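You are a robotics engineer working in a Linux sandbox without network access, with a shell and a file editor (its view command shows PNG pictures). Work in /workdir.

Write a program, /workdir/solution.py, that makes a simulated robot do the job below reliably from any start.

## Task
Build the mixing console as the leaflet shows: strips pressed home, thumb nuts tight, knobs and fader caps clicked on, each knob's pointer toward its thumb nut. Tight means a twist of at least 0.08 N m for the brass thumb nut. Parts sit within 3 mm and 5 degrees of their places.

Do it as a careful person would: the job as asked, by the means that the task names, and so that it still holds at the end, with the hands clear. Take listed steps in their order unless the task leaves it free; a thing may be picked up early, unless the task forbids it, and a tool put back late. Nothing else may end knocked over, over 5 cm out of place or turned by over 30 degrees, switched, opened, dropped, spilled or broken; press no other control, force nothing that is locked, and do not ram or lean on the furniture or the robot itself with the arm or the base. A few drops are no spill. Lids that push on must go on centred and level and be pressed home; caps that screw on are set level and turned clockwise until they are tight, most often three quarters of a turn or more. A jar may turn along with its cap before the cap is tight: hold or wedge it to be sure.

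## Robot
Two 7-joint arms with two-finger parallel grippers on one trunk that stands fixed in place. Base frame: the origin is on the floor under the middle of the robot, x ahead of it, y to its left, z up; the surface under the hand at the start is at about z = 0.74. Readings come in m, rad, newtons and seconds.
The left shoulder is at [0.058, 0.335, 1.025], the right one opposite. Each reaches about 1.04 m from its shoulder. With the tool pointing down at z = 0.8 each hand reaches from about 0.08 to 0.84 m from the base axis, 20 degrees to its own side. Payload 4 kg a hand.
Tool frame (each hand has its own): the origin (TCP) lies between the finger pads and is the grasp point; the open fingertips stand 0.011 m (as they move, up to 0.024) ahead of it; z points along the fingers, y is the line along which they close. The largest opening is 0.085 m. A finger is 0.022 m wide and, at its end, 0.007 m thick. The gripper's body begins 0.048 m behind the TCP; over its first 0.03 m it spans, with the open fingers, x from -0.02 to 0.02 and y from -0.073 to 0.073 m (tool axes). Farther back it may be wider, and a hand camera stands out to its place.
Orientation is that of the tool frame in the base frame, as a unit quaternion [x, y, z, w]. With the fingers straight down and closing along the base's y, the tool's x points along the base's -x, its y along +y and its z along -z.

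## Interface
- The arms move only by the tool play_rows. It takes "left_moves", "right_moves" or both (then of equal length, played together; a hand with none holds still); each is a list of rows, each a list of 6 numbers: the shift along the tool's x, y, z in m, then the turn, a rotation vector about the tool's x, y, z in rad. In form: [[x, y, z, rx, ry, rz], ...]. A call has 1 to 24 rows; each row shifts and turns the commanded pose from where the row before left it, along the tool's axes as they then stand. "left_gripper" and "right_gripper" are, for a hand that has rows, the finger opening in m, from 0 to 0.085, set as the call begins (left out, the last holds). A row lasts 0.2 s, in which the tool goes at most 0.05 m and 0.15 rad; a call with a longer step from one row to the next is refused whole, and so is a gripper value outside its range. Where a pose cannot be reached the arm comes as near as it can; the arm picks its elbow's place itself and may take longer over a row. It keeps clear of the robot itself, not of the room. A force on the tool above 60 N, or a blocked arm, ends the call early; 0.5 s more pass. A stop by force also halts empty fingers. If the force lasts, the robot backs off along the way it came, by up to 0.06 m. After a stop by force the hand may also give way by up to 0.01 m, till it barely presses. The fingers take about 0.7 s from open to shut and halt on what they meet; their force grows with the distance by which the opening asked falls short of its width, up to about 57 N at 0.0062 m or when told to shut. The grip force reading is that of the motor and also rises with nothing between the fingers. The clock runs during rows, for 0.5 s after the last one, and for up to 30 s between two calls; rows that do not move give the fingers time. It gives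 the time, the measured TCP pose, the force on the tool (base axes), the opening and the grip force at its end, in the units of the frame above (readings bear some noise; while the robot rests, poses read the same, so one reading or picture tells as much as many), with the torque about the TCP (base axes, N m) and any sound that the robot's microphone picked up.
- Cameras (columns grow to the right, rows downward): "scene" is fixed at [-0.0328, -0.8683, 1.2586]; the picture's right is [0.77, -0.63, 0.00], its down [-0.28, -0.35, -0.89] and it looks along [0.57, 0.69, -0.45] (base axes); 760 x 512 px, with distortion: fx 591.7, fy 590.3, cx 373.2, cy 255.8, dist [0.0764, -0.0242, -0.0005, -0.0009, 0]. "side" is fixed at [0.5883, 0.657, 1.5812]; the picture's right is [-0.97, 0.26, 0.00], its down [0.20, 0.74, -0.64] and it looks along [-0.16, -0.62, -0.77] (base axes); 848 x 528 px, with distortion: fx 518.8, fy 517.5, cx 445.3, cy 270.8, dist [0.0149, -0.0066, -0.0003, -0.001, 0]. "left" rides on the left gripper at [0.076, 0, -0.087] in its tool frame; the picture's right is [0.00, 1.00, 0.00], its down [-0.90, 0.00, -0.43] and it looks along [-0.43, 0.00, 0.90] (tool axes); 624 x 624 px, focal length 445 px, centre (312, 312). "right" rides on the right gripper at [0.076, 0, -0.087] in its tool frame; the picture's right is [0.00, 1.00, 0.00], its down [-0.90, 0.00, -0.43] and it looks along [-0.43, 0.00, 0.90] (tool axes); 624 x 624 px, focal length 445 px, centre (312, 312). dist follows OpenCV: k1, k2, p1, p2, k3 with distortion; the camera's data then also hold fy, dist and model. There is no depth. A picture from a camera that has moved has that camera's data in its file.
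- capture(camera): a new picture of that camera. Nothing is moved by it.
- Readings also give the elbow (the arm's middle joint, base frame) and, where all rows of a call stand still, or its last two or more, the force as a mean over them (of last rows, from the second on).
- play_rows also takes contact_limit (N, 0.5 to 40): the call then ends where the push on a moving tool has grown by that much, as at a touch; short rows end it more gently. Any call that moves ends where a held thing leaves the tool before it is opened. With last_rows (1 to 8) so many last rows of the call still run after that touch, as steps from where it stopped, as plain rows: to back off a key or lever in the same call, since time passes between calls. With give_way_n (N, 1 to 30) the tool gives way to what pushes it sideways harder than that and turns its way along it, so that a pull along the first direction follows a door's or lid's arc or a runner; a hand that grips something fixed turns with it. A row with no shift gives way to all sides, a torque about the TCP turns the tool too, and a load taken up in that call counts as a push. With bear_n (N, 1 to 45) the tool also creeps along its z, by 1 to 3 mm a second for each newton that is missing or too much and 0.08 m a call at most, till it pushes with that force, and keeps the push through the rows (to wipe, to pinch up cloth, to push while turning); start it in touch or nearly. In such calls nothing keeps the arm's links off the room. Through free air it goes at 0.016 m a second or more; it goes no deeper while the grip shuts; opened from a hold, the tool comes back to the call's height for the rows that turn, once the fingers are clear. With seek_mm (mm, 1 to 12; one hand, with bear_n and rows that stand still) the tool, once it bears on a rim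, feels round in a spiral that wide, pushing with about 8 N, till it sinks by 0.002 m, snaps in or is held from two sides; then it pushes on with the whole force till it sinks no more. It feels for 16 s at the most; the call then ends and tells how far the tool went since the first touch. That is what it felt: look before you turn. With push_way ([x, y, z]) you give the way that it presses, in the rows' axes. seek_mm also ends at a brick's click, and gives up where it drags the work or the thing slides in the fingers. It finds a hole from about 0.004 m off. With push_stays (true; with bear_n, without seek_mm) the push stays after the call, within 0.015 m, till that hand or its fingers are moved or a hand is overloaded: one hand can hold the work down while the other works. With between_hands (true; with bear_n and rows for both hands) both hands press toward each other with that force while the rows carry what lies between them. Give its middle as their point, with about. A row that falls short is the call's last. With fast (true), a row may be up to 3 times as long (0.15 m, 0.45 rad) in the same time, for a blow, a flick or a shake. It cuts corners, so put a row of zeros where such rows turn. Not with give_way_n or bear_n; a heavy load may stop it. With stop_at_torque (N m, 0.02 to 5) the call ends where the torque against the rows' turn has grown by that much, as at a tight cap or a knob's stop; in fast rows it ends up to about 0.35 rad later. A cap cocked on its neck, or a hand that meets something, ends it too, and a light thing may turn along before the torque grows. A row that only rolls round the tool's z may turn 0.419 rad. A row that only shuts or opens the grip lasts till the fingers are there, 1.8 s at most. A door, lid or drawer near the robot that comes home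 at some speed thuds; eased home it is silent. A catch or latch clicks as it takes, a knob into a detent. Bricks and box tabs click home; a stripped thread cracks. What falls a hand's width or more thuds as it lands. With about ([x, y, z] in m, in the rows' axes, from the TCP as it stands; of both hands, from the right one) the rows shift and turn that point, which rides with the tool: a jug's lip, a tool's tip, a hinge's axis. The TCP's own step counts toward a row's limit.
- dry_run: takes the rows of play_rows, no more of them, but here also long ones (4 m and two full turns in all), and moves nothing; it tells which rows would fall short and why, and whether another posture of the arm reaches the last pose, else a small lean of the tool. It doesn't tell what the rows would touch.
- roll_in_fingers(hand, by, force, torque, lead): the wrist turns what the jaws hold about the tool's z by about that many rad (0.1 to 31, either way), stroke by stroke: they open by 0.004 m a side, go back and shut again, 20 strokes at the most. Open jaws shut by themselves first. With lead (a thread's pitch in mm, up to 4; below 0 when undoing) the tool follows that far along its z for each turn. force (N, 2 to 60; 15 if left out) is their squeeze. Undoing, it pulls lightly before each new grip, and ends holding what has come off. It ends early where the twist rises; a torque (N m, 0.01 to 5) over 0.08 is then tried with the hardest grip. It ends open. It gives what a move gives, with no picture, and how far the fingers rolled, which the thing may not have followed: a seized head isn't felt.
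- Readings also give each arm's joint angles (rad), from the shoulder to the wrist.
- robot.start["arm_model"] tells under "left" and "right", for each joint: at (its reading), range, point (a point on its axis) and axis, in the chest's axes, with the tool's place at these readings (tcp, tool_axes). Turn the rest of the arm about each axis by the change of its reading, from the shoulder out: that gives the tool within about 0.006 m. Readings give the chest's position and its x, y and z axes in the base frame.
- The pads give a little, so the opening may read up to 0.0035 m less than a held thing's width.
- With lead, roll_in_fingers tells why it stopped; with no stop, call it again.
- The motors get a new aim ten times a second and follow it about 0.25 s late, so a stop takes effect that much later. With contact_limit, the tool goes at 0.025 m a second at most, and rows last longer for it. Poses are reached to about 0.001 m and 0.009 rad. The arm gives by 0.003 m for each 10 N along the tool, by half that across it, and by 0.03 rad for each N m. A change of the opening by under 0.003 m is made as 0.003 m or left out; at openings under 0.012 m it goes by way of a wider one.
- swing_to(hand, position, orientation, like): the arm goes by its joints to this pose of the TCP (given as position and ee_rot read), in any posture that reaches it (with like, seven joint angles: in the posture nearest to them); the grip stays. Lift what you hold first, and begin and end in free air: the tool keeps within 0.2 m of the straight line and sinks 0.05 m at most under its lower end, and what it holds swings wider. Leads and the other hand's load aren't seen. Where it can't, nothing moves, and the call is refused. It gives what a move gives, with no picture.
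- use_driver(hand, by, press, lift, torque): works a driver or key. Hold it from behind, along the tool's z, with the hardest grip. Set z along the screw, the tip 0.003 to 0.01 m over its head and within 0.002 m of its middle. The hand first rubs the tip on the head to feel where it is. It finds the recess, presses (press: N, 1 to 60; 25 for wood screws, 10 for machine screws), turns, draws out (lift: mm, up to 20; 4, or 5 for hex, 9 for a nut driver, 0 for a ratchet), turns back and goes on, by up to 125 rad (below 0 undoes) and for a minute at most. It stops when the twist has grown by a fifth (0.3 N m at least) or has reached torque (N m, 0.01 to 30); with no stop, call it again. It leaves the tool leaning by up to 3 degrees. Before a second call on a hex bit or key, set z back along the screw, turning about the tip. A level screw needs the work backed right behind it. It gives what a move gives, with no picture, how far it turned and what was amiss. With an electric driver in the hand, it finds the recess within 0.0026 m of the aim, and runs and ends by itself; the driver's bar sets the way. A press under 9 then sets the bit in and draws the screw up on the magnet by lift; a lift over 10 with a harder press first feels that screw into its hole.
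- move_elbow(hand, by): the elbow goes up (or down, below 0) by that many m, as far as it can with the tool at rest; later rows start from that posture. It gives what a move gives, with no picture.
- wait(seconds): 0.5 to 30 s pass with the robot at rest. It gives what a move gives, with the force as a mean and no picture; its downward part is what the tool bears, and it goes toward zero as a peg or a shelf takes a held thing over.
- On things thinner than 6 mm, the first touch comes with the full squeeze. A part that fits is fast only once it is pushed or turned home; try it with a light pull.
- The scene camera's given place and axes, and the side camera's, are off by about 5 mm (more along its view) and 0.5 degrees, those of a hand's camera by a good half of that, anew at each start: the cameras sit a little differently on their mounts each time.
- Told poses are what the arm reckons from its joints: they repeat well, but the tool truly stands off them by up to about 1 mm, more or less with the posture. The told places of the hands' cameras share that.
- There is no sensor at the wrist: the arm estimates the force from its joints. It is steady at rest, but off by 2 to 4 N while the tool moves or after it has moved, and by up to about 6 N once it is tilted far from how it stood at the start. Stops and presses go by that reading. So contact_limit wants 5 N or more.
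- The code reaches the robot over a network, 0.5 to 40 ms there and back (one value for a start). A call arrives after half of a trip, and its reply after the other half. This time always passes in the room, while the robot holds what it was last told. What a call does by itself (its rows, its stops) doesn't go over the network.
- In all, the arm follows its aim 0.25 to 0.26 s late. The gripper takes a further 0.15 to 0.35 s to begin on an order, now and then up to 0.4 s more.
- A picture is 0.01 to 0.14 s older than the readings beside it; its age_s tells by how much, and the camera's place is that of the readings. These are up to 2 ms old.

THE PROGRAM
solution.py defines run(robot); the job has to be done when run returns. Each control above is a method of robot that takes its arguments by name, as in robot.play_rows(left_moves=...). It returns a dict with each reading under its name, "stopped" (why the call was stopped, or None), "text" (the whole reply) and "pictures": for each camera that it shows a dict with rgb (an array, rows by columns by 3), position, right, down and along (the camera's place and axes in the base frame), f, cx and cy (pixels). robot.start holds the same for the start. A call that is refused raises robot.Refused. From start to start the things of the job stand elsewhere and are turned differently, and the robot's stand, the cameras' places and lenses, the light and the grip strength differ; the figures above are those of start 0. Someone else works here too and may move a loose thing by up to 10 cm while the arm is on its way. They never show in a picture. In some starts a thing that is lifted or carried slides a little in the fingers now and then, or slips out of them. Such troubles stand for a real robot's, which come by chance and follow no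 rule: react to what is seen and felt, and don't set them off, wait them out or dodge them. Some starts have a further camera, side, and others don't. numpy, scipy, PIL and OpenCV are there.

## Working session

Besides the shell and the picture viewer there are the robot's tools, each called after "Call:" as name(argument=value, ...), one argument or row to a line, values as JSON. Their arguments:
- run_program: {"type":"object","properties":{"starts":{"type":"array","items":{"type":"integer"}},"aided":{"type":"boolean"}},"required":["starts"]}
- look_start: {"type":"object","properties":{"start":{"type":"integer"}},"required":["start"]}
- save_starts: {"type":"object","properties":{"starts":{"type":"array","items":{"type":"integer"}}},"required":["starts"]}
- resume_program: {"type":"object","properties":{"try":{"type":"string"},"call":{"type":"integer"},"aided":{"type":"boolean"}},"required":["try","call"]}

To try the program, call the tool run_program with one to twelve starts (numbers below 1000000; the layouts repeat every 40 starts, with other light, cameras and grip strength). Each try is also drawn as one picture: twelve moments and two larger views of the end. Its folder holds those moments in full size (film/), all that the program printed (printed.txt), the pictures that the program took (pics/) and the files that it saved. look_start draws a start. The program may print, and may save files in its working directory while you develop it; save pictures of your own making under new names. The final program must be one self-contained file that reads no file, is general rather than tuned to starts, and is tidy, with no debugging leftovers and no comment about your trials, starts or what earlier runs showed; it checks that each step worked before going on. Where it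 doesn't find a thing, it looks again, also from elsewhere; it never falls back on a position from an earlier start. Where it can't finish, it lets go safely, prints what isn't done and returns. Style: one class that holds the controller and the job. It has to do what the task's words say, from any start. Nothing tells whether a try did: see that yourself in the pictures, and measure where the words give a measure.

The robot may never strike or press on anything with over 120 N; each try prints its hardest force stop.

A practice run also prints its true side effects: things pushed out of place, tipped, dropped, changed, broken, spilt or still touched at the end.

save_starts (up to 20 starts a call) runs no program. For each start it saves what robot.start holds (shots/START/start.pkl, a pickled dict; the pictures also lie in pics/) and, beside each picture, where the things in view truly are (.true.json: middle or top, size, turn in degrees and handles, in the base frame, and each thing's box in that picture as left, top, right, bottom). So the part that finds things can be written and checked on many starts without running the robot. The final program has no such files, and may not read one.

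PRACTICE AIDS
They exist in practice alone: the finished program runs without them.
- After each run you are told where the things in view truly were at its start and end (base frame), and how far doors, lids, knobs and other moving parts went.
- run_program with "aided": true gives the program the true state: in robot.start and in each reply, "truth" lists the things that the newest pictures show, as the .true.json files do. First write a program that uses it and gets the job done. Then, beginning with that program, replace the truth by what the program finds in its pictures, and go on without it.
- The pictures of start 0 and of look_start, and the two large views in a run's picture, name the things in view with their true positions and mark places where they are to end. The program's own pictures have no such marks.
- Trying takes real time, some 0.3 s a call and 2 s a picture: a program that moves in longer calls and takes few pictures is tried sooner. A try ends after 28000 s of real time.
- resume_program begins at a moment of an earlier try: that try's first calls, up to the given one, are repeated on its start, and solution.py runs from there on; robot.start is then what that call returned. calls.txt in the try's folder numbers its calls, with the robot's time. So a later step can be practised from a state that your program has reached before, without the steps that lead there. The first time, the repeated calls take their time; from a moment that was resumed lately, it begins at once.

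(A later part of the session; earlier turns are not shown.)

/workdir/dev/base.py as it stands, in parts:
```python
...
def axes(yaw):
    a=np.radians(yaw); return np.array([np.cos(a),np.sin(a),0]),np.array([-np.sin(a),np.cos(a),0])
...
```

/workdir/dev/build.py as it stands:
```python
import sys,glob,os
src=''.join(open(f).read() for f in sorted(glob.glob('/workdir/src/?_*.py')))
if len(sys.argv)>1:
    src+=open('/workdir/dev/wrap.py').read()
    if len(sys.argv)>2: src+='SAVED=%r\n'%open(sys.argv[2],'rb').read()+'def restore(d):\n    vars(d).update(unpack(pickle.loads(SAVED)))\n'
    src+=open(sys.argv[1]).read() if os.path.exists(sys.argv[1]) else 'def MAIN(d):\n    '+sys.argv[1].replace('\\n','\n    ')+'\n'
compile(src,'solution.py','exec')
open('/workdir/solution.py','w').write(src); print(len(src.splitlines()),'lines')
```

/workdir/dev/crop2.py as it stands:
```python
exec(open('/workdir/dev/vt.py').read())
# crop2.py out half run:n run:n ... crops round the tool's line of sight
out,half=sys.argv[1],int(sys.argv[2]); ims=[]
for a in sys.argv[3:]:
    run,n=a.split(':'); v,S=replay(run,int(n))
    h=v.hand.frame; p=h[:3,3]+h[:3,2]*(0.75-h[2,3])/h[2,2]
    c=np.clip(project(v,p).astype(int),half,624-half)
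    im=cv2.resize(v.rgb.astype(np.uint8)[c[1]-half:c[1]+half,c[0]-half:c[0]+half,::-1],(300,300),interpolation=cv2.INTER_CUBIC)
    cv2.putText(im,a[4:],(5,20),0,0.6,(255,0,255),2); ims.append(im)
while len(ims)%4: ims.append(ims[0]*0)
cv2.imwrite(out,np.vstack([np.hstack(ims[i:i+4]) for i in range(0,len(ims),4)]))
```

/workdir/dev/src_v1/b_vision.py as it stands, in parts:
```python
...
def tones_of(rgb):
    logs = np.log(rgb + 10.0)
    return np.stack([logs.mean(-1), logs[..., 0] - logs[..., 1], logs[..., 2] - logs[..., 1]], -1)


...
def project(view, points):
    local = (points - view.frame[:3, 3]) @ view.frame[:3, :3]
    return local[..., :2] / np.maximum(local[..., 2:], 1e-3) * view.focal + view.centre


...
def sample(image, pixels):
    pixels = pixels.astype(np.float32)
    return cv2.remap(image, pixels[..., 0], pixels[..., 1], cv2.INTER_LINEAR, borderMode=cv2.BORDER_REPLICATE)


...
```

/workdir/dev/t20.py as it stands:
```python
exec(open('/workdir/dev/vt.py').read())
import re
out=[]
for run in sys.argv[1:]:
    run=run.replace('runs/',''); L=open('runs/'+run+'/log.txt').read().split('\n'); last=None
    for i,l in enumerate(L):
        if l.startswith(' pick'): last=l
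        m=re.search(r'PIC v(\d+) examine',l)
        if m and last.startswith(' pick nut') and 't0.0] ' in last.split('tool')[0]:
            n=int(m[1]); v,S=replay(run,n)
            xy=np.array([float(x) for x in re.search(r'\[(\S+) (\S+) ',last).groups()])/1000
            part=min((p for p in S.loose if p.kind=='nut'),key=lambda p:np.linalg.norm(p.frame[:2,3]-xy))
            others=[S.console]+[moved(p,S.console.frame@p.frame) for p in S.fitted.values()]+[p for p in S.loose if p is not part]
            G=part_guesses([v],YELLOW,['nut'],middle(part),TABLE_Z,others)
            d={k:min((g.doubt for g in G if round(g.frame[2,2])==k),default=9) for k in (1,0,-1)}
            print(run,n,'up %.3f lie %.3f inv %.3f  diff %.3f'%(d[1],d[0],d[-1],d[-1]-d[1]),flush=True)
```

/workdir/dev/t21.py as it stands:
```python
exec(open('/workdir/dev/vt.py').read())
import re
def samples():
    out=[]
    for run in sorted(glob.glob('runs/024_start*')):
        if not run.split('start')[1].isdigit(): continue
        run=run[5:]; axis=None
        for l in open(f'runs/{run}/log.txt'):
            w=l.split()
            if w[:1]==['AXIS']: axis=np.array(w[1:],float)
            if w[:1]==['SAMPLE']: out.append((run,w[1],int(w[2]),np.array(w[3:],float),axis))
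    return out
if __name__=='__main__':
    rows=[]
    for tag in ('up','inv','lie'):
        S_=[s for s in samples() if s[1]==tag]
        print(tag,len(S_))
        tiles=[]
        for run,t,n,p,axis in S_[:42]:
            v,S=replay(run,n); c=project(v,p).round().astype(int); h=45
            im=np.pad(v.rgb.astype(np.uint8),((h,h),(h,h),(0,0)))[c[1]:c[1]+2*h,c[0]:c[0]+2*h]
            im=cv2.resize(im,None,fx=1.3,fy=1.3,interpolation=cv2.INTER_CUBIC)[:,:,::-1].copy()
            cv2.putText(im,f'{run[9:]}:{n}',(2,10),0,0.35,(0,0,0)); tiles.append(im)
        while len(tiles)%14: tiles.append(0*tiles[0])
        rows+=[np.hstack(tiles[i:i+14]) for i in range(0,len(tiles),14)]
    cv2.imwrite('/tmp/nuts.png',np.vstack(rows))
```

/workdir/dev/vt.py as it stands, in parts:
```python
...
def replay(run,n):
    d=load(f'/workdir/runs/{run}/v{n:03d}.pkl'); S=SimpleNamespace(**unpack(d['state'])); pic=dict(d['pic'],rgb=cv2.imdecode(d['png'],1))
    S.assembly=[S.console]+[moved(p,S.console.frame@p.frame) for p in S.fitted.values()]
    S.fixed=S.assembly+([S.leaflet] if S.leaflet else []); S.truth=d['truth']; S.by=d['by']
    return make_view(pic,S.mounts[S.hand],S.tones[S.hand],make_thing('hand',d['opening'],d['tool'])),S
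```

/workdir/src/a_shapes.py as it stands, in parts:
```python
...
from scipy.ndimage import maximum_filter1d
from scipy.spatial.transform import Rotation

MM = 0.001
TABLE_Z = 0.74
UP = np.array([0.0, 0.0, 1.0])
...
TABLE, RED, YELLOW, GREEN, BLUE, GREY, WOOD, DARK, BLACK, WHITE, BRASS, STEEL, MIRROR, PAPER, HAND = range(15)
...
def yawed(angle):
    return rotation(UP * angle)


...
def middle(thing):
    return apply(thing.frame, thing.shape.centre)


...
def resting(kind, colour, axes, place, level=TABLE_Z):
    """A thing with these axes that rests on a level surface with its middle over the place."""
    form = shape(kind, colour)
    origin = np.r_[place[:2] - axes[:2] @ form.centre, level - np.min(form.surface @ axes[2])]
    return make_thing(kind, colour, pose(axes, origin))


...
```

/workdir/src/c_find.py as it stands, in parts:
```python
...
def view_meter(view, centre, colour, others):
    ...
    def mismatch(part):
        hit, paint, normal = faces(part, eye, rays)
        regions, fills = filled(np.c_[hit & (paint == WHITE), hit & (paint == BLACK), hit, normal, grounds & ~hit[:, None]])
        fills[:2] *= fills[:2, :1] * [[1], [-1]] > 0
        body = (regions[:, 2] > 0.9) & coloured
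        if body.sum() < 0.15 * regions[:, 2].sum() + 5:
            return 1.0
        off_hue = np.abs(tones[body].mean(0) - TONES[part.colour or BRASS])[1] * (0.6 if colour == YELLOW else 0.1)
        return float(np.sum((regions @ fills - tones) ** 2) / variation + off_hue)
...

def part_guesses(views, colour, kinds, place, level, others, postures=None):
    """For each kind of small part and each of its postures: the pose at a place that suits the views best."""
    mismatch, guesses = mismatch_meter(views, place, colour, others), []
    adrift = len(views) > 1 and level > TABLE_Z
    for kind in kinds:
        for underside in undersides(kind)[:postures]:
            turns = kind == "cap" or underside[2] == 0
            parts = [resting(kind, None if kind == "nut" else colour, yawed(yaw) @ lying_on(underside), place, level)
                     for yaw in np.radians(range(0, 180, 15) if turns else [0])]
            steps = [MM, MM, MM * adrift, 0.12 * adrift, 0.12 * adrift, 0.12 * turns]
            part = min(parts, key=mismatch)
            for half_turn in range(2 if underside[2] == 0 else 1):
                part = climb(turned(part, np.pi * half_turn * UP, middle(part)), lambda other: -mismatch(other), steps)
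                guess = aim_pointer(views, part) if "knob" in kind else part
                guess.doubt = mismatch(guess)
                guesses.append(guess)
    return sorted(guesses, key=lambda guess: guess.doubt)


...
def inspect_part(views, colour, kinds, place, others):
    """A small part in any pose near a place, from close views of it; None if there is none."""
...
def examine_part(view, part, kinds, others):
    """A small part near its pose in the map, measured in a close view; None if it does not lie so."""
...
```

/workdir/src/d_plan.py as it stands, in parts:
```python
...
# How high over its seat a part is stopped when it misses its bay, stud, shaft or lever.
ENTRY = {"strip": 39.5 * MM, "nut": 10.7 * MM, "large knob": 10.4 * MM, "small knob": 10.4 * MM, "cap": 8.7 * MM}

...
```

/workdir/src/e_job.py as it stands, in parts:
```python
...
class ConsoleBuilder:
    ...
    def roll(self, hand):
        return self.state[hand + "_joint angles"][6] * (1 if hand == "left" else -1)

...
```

View /tmp/nuts.png

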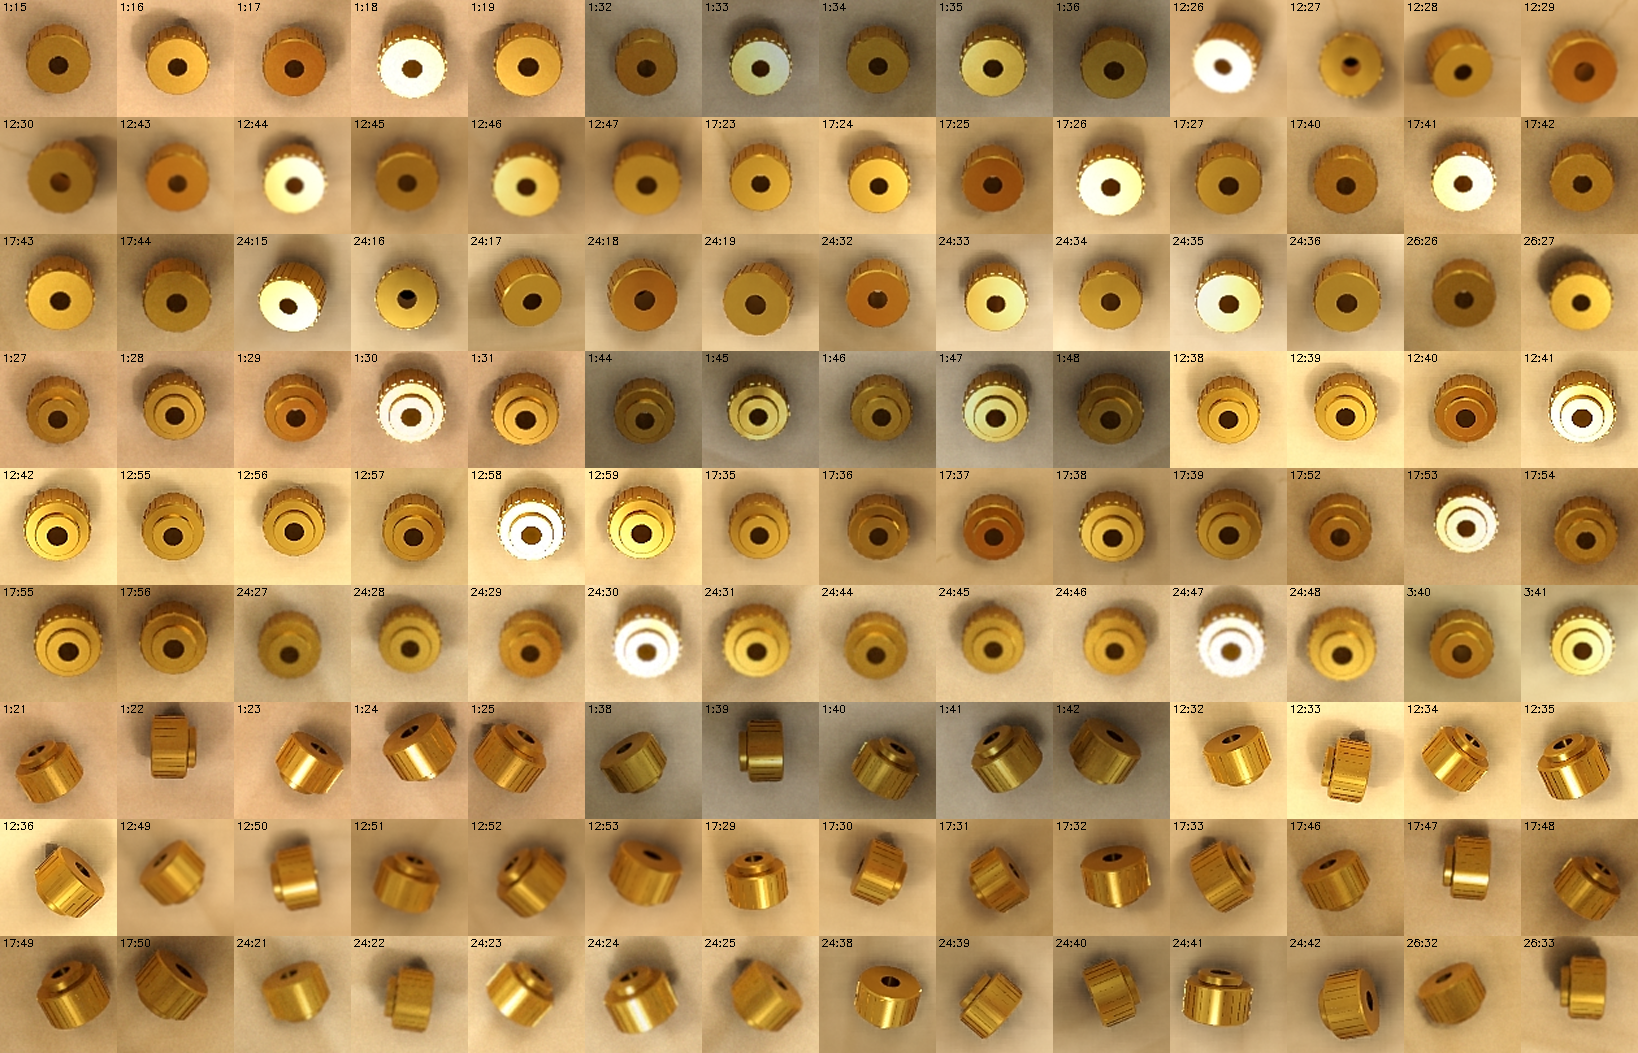

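```bash
cd /workdir; sed -i 's/if body.sum() < 0.15 \* regions\[:, 2\].sum() + 5:/if body.sum() < 0.07 * regions[:, 2].sum() + 5:/' src/c_find.py; cat > dev/t22.py <<'E'
__name__='x'
exec(open('/workdir/dev/t21.py').read())
def ring(view, top, axes):
    angles, radii = np.radians(np.arange(0, 360, 10)), np.arange(5.0, 8.6, 0.25) * MM
    spokes = np.c_[np.cos(angles), np.sin(angles)] @ axes[:, :2].T
    prof = tones_of(sample(cv2.GaussianBlur(view.rgb,(0,0),0.5), project(view, top + radii[:, None, None] * spokes)))[..., 0]
    prof = (prof + np.roll(prof, 1, 1) + np.roll(prof, -1, 1)) / 3
    res = prof - np.polyfit(radii, prof, 1).T.dot([radii, np.ones_like(radii)]).T
    return res.std(0)
R=[]
for run,t,n,p,axis in samples():
    v,S=replay(run,n)
    others=S.fixed+[q for q in S.loose if np.linalg.norm(middle(q)-p)>0.012]
    G=part_guesses([v],YELLOW,['nut','large knob','small knob'],p,TABLE_Z,others)
    N=[g for g in G if g.kind=='nut']
    d={k:min((g for g in N if round(g.frame[2,2])==k),key=lambda g:g.doubt) for k in (1,0,-1)}
    kn=min((g for g in G if g.kind!='nut'),key=lambda g:g.doubt)
    b=min(d[1],d[-1],key=lambda g:g.doubt)
    e=ring(v,middle(b)+UP*7.3*MM,np.eye(3))
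    ok=''
    if t=='lie': ok='axis %.2f'%(d[0].frame[:3,2]@axis)
    print(run,n,t,'up %.3f lie %.3f inv %.3f knob %.3f'%(d[1].doubt,d[0].doubt,d[-1].doubt,kn.doubt),'ring mean %.4f med %.4f p75 %.4f'%(e.mean(),np.median(e),np.percentile(e,75)),ok,flush=True)
E
python3 dev/t22.py > /tmp/t22.txt; for t in up inv; do echo $t; grep -E "^\S+ \S+ $t " /tmp/t22.txt | awk '{print $16}' | sort -n | tr '\n' ' '; echo;  grep -E "^\S+ \S+ $t " /tmp/t22.txt | awk '{print $18}' | sort -n | tr '\n' ' '; echo; done; echo; awk '$3!="lie" && ($7<$5&&$7<$9 || $11<$5&&$11<$9 || ($5>0.3&&$9>0.3))' /tmp/t22.txt; echo LIE;  awk '$3=="lie" && ($20<0.95 || $5<$7||$9<$7||$11<$7)' /tmp/t22.txt
```

```text
up
0.0004 0.0005 0.0005 0.0006 0.0006 0.0006 0.0008 0.0008 0.0009 0.0010 0.0011 0.0011 0.0013 0.0014 0.0014 0.0014 0.0016 0.0016 0.0017 0.0018 0.0019 0.0020 0.0021 0.0021 0.0021 0.0021 0.0021 0.0021 0.0022 0.0022 0.0022 0.0024 0.0024 0.0024 0.0024 0.0025 0.0025 0.0025 0.0025 0.0026 0.0026 0.0026 0.0026 0.0027 0.0028 0.0029 0.0029 0.0029 0.0030 0.0030 0.0031 0.0031 0.0032 0.0033 0.0033 0.0034 0.0034 0.0036 0.0037 0.0041 0.0041 0.0043 0.0044 0.0044 0.0045 0.0046 0.0046 0.0048 0.0049 0.0067 0.0070 0.0072 0.0073 0.0076 0.0077 0.0078 0.0091 0.0094 0.0096 0.0097 
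0.0005 0.0006 0.0007 0.0007 0.0009 0.0009 0.0010 0.0011 0.0012 0.0012 0.0015 0.0016 0.0016 0.0017 0.0019 0.0019 0.0021 0.0021 0.0022 0.0023 0.0024 0.0024 0.0024 0.0026 0.0026 0.0026 0.0029 0.0029 0.0029 0.0030 0.0030 0.0030 0.0031 0.0031 0.0031 0.0033 0.0033 0.0033 0.0033 0.0034 0.0034 0.0035 0.0035 0.0036 0.0038 0.0039 0.0041 0.0041 0.0042 0.0043 0.0044 0.0044 0.0044 0.0044 0.0044 0.0045 0.0046 0.0047 0.0049 0.0054 0.0055 0.0055 0.0057 0.0059 0.0060 0.0060 0.0060 0.0061 0.0065 0.0081 0.0082 0.0092 0.0093 0.0096 0.0097 0.0098 0.0115 0.0118 0.0121 0.0121 
inv
0.0187 0.0202 0.0253 0.0265 0.0266 0.0269 0.0275 0.0276 0.0280 0.0308 0.0316 0.0335 0.0347 0.0357 0.0363 0.0432 0.0441 0.0455 0.0468 0.0481 0.0482 0.0484 0.0494 0.0498 0.0501 0.0506 0.0506 0.0527 0.0534 0.0556 0.0558 0.0571 0.0585 0.0599 0.0628 0.0628 0.0677 0.0682 0.0685 0.0769 0.0800 0.0801 0.0838 0.0840 0.0852 0.0876 0.0884 0.0952 0.1019 0.1028 0.1069 0.1147 0.1156 0.1229 0.1250 0.1251 0.1272 0.1305 0.1366 0.1444 
0.0421 0.0490 0.0526 0.0537 0.0651 0.0652 0.0665 0.0702 0.0735 0.0780 0.0817 0.0861 0.0872 0.0875 0.0894 0.0954 0.0993 0.1004 0.1010 0.1018 0.1031 0.1042 0.1045 0.1051 0.1053 0.1097 0.1109 0.1141 0.1142 0.1167 0.1211 0.1260 0.1303 0.1326 0.1341 0.1396 0.1437 0.1480 0.1488 0.1559 0.1604 0.1767 0.1771 0.1796 0.1910 0.1916 0.1942 0.2032 0.2033 0.2079 0.2084 0.2109 0.2155 0.2364 0.2432 0.2475 0.2587 0.2797 0.2839 0.3064 

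024_start12 26 up up 0.307 lie 0.646 inv 0.438 knob 0.463 ring mean 0.0005 med 0.0005 p75 0.0006 
024_start12 44 up up 0.378 lie 0.680 inv 0.432 knob 0.486 ring mean 0.0006 med 0.0006 p75 0.0007 
024_start17 41 up up 0.322 lie 0.787 inv 0.399 knob 0.467 ring mean 0.0018 med 0.0019 p75 0.0021 
024_start17 53 inv up 1.000 lie 1.000 inv 0.356 knob 0.468 ring mean 0.1309 med 0.0800 p75 0.2432 
024_start24 30 inv up 0.454 lie 1.000 inv 0.404 knob 0.488 ring mean 0.0748 med 0.0432 p75 0.1396 
024_start24 35 up up 0.345 lie 0.667 inv 0.425 knob 0.511 ring mean 0.0012 med 0.0010 p75 0.0012 
024_start24 47 inv up 0.474 lie 1.000 inv 0.430 knob 0.504 ring mean 0.0714 med 0.0363 p75 0.1341 
024_start26 29 up up 0.373 lie 0.828 inv 0.481 knob 0.438 ring mean 0.0018 med 0.0018 p75 0.0023 
024_start26 39 up up 0.370 lie 0.856 inv 0.392 knob 0.408 ring mean 0.0008 med 0.0008 p75 0.0010 
024_start26 41 up up 0.409 lie 0.863 inv 0.434 knob 0.476 ring mean 0.0007 med 0.0006 p75 0.0009 
024_start5 35 up up 0.380 lie 0.540 inv 0.439 knob 0.506 ring mean 0.0012 med 0.0011 p75 0.0015 
024_start5 45 inv up 0.504 lie 0.670 inv 0.408 knob 0.498 ring mean 0.0730 med 0.0481 p75 0.1303 
024_start5 47 inv up 0.519 lie 0.785 inv 0.487 knob 0.551 ring mean 0.0542 med 0.0202 p75 0.1051 
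LIE
024_start1 23 lie up 0.340 lie 0.337 inv 0.337 knob 0.405 ring mean 0.0626 med 0.0462 p75 0.0935 axis -0.30
024_start12 36 lie up 0.181 lie 0.195 inv 0.179 knob 0.272 ring mean 0.0705 med 0.0397 p75 0.0689 axis -0.21
024_start12 49 lie up 0.160 lie 0.170 inv 0.158 knob 0.224 ring mean 0.0410 med 0.0377 p75 0.0554 axis -0.52
024_start12 52 lie up 0.186 lie 0.188 inv 0.200 knob 0.275 ring mean 0.0399 med 0.0281 p75 0.0546 axis 0.31
024_start24 23 lie up 0.332 lie 0.279 inv 0.338 knob 0.383 ring mean 0.0332 med 0.0287 p75 0.0441 axis 0.48
024_start3 22 lie up 0.194 lie 0.168 inv 0.198 knob 0.217 ring mean 0.0441 med 0.0442 p75 0.0628 axis -0.24
024_start3 23 lie up 0.178 lie 0.155 inv 0.186 knob 0.235 ring mean 0.0527 med 0.0507 p75 0.0731 axis -0.34
024_start3 25 lie up 0.175 lie 0.173 inv 0.173 knob 0.269 ring mean 0.0537 med 0.0350 p75 0.0523 axis 0.07
024_start3 36 lie up 0.212 lie 0.228 inv 0.209 knob 0.279 ring mean 0.0433 med 0.0381 p75 0.0490 axis -0.30
024_start5 23 lie up 0.328 lie 0.329 inv 0.337 knob 0.404 ring mean 0.0497 med 0.0373 p75 0.0559 axis -0.39
024_start5 25 lie up 0.198 lie 0.189 inv 0.212 knob 0.266 ring mean 0.0410 med 0.0375 p75 0.0581 axis -0.40
024_start9 32 lie up 0.205 lie 0.207 inv 0.210 knob 0.275 ring mean 0.0437 med 0.0344 p75 0.0627 axis 0.52
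```

```bash
cd /workdir; python3 - <<'E'
p='src/c_find.py'; s=open(p).read()
s=s.replace('''def part_guesses(views, colour, kinds, place, level, others, postures=None):
''','''def collar_doubt(views, part):
    """How much close views speak against a standing nut's way up: only its underside shows a collar."""
    if part.kind != "nut" or abs(part.frame[2, 2]) < 0.9:
        return 0
    radii, axes = np.linspace(5, 8.5, 15) * MM, part.frame[:3, :3] * np.sign(part.frame[2, 2])
    spokes = np.array([axes @ yawed(angle)[:, 0] for angle in np.radians(range(0, 360, 10))])
    face = middle(part) + 7.3 * MM * axes[:, 2] + radii[:, None, None] * spokes
    shades = np.array([sample(view.tones, project(view, face))[..., 0] for view in views])
    ringed = np.percentile(detrend(shades, axis=1).std(1), 75, axis=1) > 0.025
    return 0.12 * np.mean(ringed == (part.frame[2, 2] > 0))


def part_guesses(views, colour, kinds, place, level, others, postures=None):
''')
s=s.replace('''                guess.doubt = mismatch(guess)
''','''                guess.doubt = mismatch(guess) + (0 if postures else collar_doubt(views, guess))
''')
open(p,'w').write(s)
p='src/a_shapes.py'; s=open(p).read()
s=s.replace('from scipy.spatial','from scipy.signal import detrend\nfrom scipy.spatial')
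open(p,'w').write(s)
E
cat > dev/t23.py <<'E'
__name__='x'
exec(open('/workdir/dev/t21.py').read())
from itertools import groupby
for (run,t,_),g in groupby(samples(),key=lambda s:(s[0],s[1],tuple(s[3]))):
    g=list(g); p,axis=g[0][3],g[0][4]
    V=[replay(run,s[2]) for s in g]; S=V[0][1]; V=[v for v,_ in V]
    others=S.fixed+[q for q in S.loose if np.linalg.norm(middle(q)-p)>0.012]
    r=inspect_part(V[:3],YELLOW,['nut','large knob','small knob'],p+[0.003,-0.002,0],others)
    want={'up':UP,'inv':-UP,'lie':axis}[t]
    ex=[examine_part(v,resting('nut',None,np.eye(3),p),['nut','large knob','small knob'],others) is not None for v in V]
    print(run,t,r and (r.kind,'%.2f'%(r.frame[:3,2]@want),'%.2f'%r.doubt,((middle(r)-p)*1000).round(1)),''.join('u' if e else '-' for e in ex),flush=True)
E
(python3 dev/t23.py > /tmp/t23.txt &); python3 dev/t20.py runs/02[0-3]_start*/ 2>&1 | sed 's#/ # #' > /tmp/t20.txt; wc -l /tmp/t20.txt; awk '$NF<0.1' /tmp/t20.txt; sleep 60; cat /tmp/t23.txt
```

```text
140 /tmp/t20.txt
020_start11 41 up 1.120 lie 1.000 inv 1.000  diff -0.120
020_start13 53 up 0.380 lie 0.286 inv 0.216  diff -0.164
022_start12 65 up 0.132 lie 0.213 inv 0.176  diff 0.044
022_start12 67 up 0.246 lie 0.219 inv 0.117  diff -0.128
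022_start12 71 up 0.330 lie 0.209 inv 0.168  diff -0.162
022_start6 31 up 0.084 lie 0.196 inv 0.112  diff 0.028
023_start15 42 up 0.604 lie 0.361 inv 0.492  diff -0.112
023_start15 49 up 0.339 lie 0.187 inv 0.207  diff -0.132
023_start22 47 up 0.090 lie 0.185 inv 0.105  diff 0.015
024_start1 up ('nut', '1.00', '0.09', array([ 0.2, -0.5,  0. ])) uuuuu
024_start1 lie ('nut', '1.00', '0.16', array([4.8, 1.2, 0. ])) -----
024_start1 inv ('nut', '1.00', '0.11', array([0.6, 0.6, 0. ])) -----
024_start1 up ('nut', '1.00', '0.17', array([-0.4,  0.5,  0. ])) uuuuu
024_start1 lie ('nut', '1.00', '0.17', array([3.2, 1.3, 0.2])) -----
024_start1 inv ('nut', '1.00', '0.14', array([0.3, 0.9, 0. ])) -----
024_start12 up ('nut', '1.00', '0.17', array([ 1.1, -2. ,  0. ])) uuuuu
024_start12 lie ('nut', '1.00', '0.16', array([-3.5, -0.3,  0.2])) -----
024_start12 inv ('nut', '1.00', '0.13', array([0.5, 0.5, 0. ])) -----
024_start12 up ('nut', '1.00', '0.21', array([-0.3, -0.2,  0. ])) uuuuu
024_start12 lie ('nut', '1.00', '0.15', array([-0.1, -1.1,  0. ])) -----
024_start12 inv ('nut', '1.00', '0.10', array([ 1.2, -0.1,  0. ])) -----
024_start17 up ('nut', '1.00', '0.12', array([-0.4, -0.1,  0. ])) uuuuu
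024_start17 lie ('nut', '1.00', '0.14', array([ 1.5, -0.1,  0. ])) -----
```

```bash
cd /workdir; for x in "020_start11 041" "020_start13 053" "022_start12 065" "022_start6 031" "023_start15 042" "023_start15 049" "023_start22 047"; do set -- $x; echo "--- $x"; grep -A4 "PIC v$2" runs/$1/log.txt | cut -c1-200; done; python3 dev/crop2.py /tmp/c.png 70 020_start11:41 020_start13:53 022_start12:65 022_start6:31 023_start15:42 023_start15:49 023_start22:47; sleep 100; cat /tmp/t23.txt | tail -n +15
```

```text
--- 020_start11 041
   c215 PIC v041 examine
      fit nut [ 0.1  0.1  0.   0.   0.  -0. ] 121 0.95
  examine [446.8 9.9 795.6|-0.0 t0.0]
   c216 t751 l n2  [447.1 9.8 869.7|45.0 t0.1] w31.9 [2.7 1.1 1.2] q0.5,0.7,-0.4 r1.43/1.66 
   c217 t752 l n1  [447.2 10.2 848.2|45.0 t0.1] w31.9 [2.3 0.5 1.5] q0.5,0.7,-0.4 r1.42/1.66 
--- 020_start13 053
   c273 PIC v053 examine
      fit nut [ 0.3 -0.   0.   0.   0.   0. ] 120 0.90
  take_in 0.3s - [] + [('nut', None, '[344.5 462.2 740.0|-0.0 t0.0]', True, np.float64(0.53))]
  examine [395.3 -20.7 755.0|0.0 t0.0]
   c274 t437 l n2  [371.3 -62.6 798.5|60.1 t45.2] w31.9 [-0.1  1.   2.7] q1.1,1.1,-0.2 r0.53/0.64 
--- 022_start12 065
   c264 PIC v065 examine
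      fit nut [-0.2  1.   0.  -0.  -0.   0. ] 84 0.63
  examine [639.9 -319.5 755.0|0.0 t0.0]
   c265 t453 r n2  [640.3 -359.0 804.6|89.9 t35.0] w31.6 [ 1.1 -0.7  0.2] q-0.1,1.1,0.5 r0.74/0.95 
   c266 t454 r n1  [639.9 -346.7 785.5|90.0 t34.8] w31.6 [ 1.4 -1.2 -0.6] q-0.1,1.1,0.5 r0.73/0.94 
--- 022_start6 031
   c168 PIC v031 examine
      fit nut [-0.2 -0.1 -0.  -0.  -0.  -0. ] 107 0.84
  take_in 0.2s - [('large knob', 1, '[408.5 378.8 740.0|-66.0 t0.0]', True, np.float64(0.26))] + [('large knob', 1, '[409.9 379.6 740.0|-69.0 t0.0]', True, np.float64(0.23))]
  examine [311.8 412.9 740.0|-0.0 t0.0]
   c169 t434 l n2  [333.3 418.4 812.4|-165.1 t21.7] w32.0 [ 0.1 -0.5  1.5] q-0.3,0.6,-0.0 r0.01/0.01 
--- 023_start15 042
   c236 PIC v042 examine
  examine None
 REPLAN
 INSPECT nut None [462.6 402.1 740.0|-0.0 t0.0] False 0.00
   c237 t729 l n13  [463.1 402.3 847.8|-49.8 t0.3] w84.7 [-1.5 -0.5  1. ] q0.3,0.6,0.6 r-1.64/-2.11 
--- 023_start15 049
   c270 PIC v049 examine
  take_in 0.3s - [('nut', None, '[490.6 429.7 750.2|38.1 t90.0]', False, 0)] + []
  examine None
 REPLAN
 INSPECT nut None [479.7 438.7 740.0|-0.0 t0.0] False 0.00
--- 023_start22 047
   c267 PIC v047 examine
      fit nut [-0.4  0.2  0.  -0.   0.   0. ] 110 0.87
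  examine [319.1 -388.1 740.1|0.0 t0.0]
   c268 t934 r n2  [338.8 -399.9 812.1|150.3 t22.1] w31.6 [0.5 1.9 1.2] q-0.2,0.6,0.1 r0.04/0.14 
   c269 t935 r n1  [331.1 -395.6 791.7|149.8 t21.9] w31.6 [-0.1 -1.4 -1.4] q-0.2,0.6,0.1 r0.03/0.13 
024_start17 inv ('nut', '1.00', '0.13', array([ 0.3, -0.4,  0. ])) -----
024_start17 up ('nut', '1.00', '0.19', array([0.6, 0.2, 0. ])) uuuuu
024_start17 lie ('nut', '1.00', '0.19', array([ 3.8, -0.2,  0.2])) -----
024_start17 inv ('nut', '1.00', '0.22', array([ 2.7, -0.2,  0. ])) -----
024_start24 up ('nut', '1.00', '0.18', array([-0.9,  0. ,  0. ])) uuuuu
024_start24 lie ('nut', '1.00', '0.17', array([-1.8,  0.3,  0. ])) -----
024_start24 inv ('nut', '1.00', '0.10', array([1.4, 0.4, 0. ])) -----
024_start24 up ('nut', '1.00', '0.17', array([-0.4,  0.1,  0. ])) uuuuu
024_start24 lie ('nut', '1.00', '0.16', array([-3. ,  0.8,  0. ])) -----
024_start24 inv ('nut', '1.00', '0.08', array([1.1, 0.5, 0. ])) -----
024_start26 up ('nut', '1.00', '0.15', array([-0.3, -0.3,  0. ])) uuuuu
024_start26 lie ('nut', '1.00', '0.22', array([ 3.1, -0.5,  0. ])) -----
024_start26 up ('nut', '1.00', '0.22', array([0. , 0.5, 0. ])) uuuuu
024_start3 up ('nut', '1.00', '0.20', array([-1.9, -2.8,  0. ])) uuuuu
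```

View /tmp/c.png

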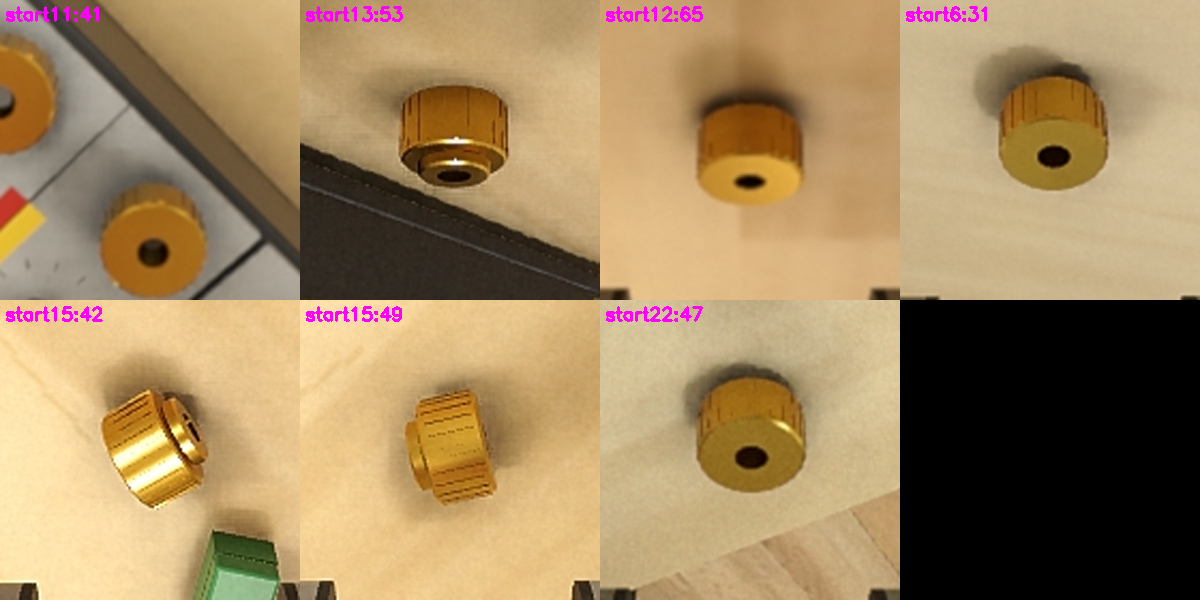

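```bash
cd /workdir; sleep 120; tail -n +29 /tmp/t23.txt; python3 dev/build.py "d.build()"
```

```text
024_start3 lie ('nut', '1.00', '0.14', array([-2. ,  3.4,  0.2])) -----
024_start3 up ('nut', '1.00', '0.17', array([-0.5,  0.7,  0. ])) uuuuu
024_start3 lie ('nut', '1.00', '0.20', array([ 3.7, -0.6,  0.2])) -----
024_start3 inv ('nut', '1.00', '0.19', array([ 0.6, -0.1,  0. ])) -----
024_start5 up ('nut', '1.00', '0.09', array([-0.3, -1.4,  0. ])) uuuuu
024_start5 lie ('nut', '1.00', '0.21', array([-2.3, -0.1,  0. ])) -----
024_start5 inv ('nut', '1.00', '0.11', array([ 0.9, -1.9,  0. ])) -----
024_start5 up ('nut', '1.00', '0.18', array([ 1.2, -0.4,  0. ])) uuuuu
024_start5 lie ('nut', '1.00', '0.17', array([1.7, 0.6, 0. ])) -----
024_start5 inv ('nut', '1.00', '0.25', array([-0.2, -0.5,  0. ])) -----
024_start9 up ('nut', '1.00', '0.08', array([ 0.3, -0.4,  0. ])) uuuuu
024_start9 up ('nut', '1.00', '0.07', array([-0.6, -0.7,  0. ])) uuuuu
024_start9 lie ('nut', '1.00', '0.20', array([2.1, 3.8, 0. ])) -----
024_start9 inv ('nut', '1.00', '0.20', array([ 0.2, -0.1,  0. ])) -----
2040 lines
```

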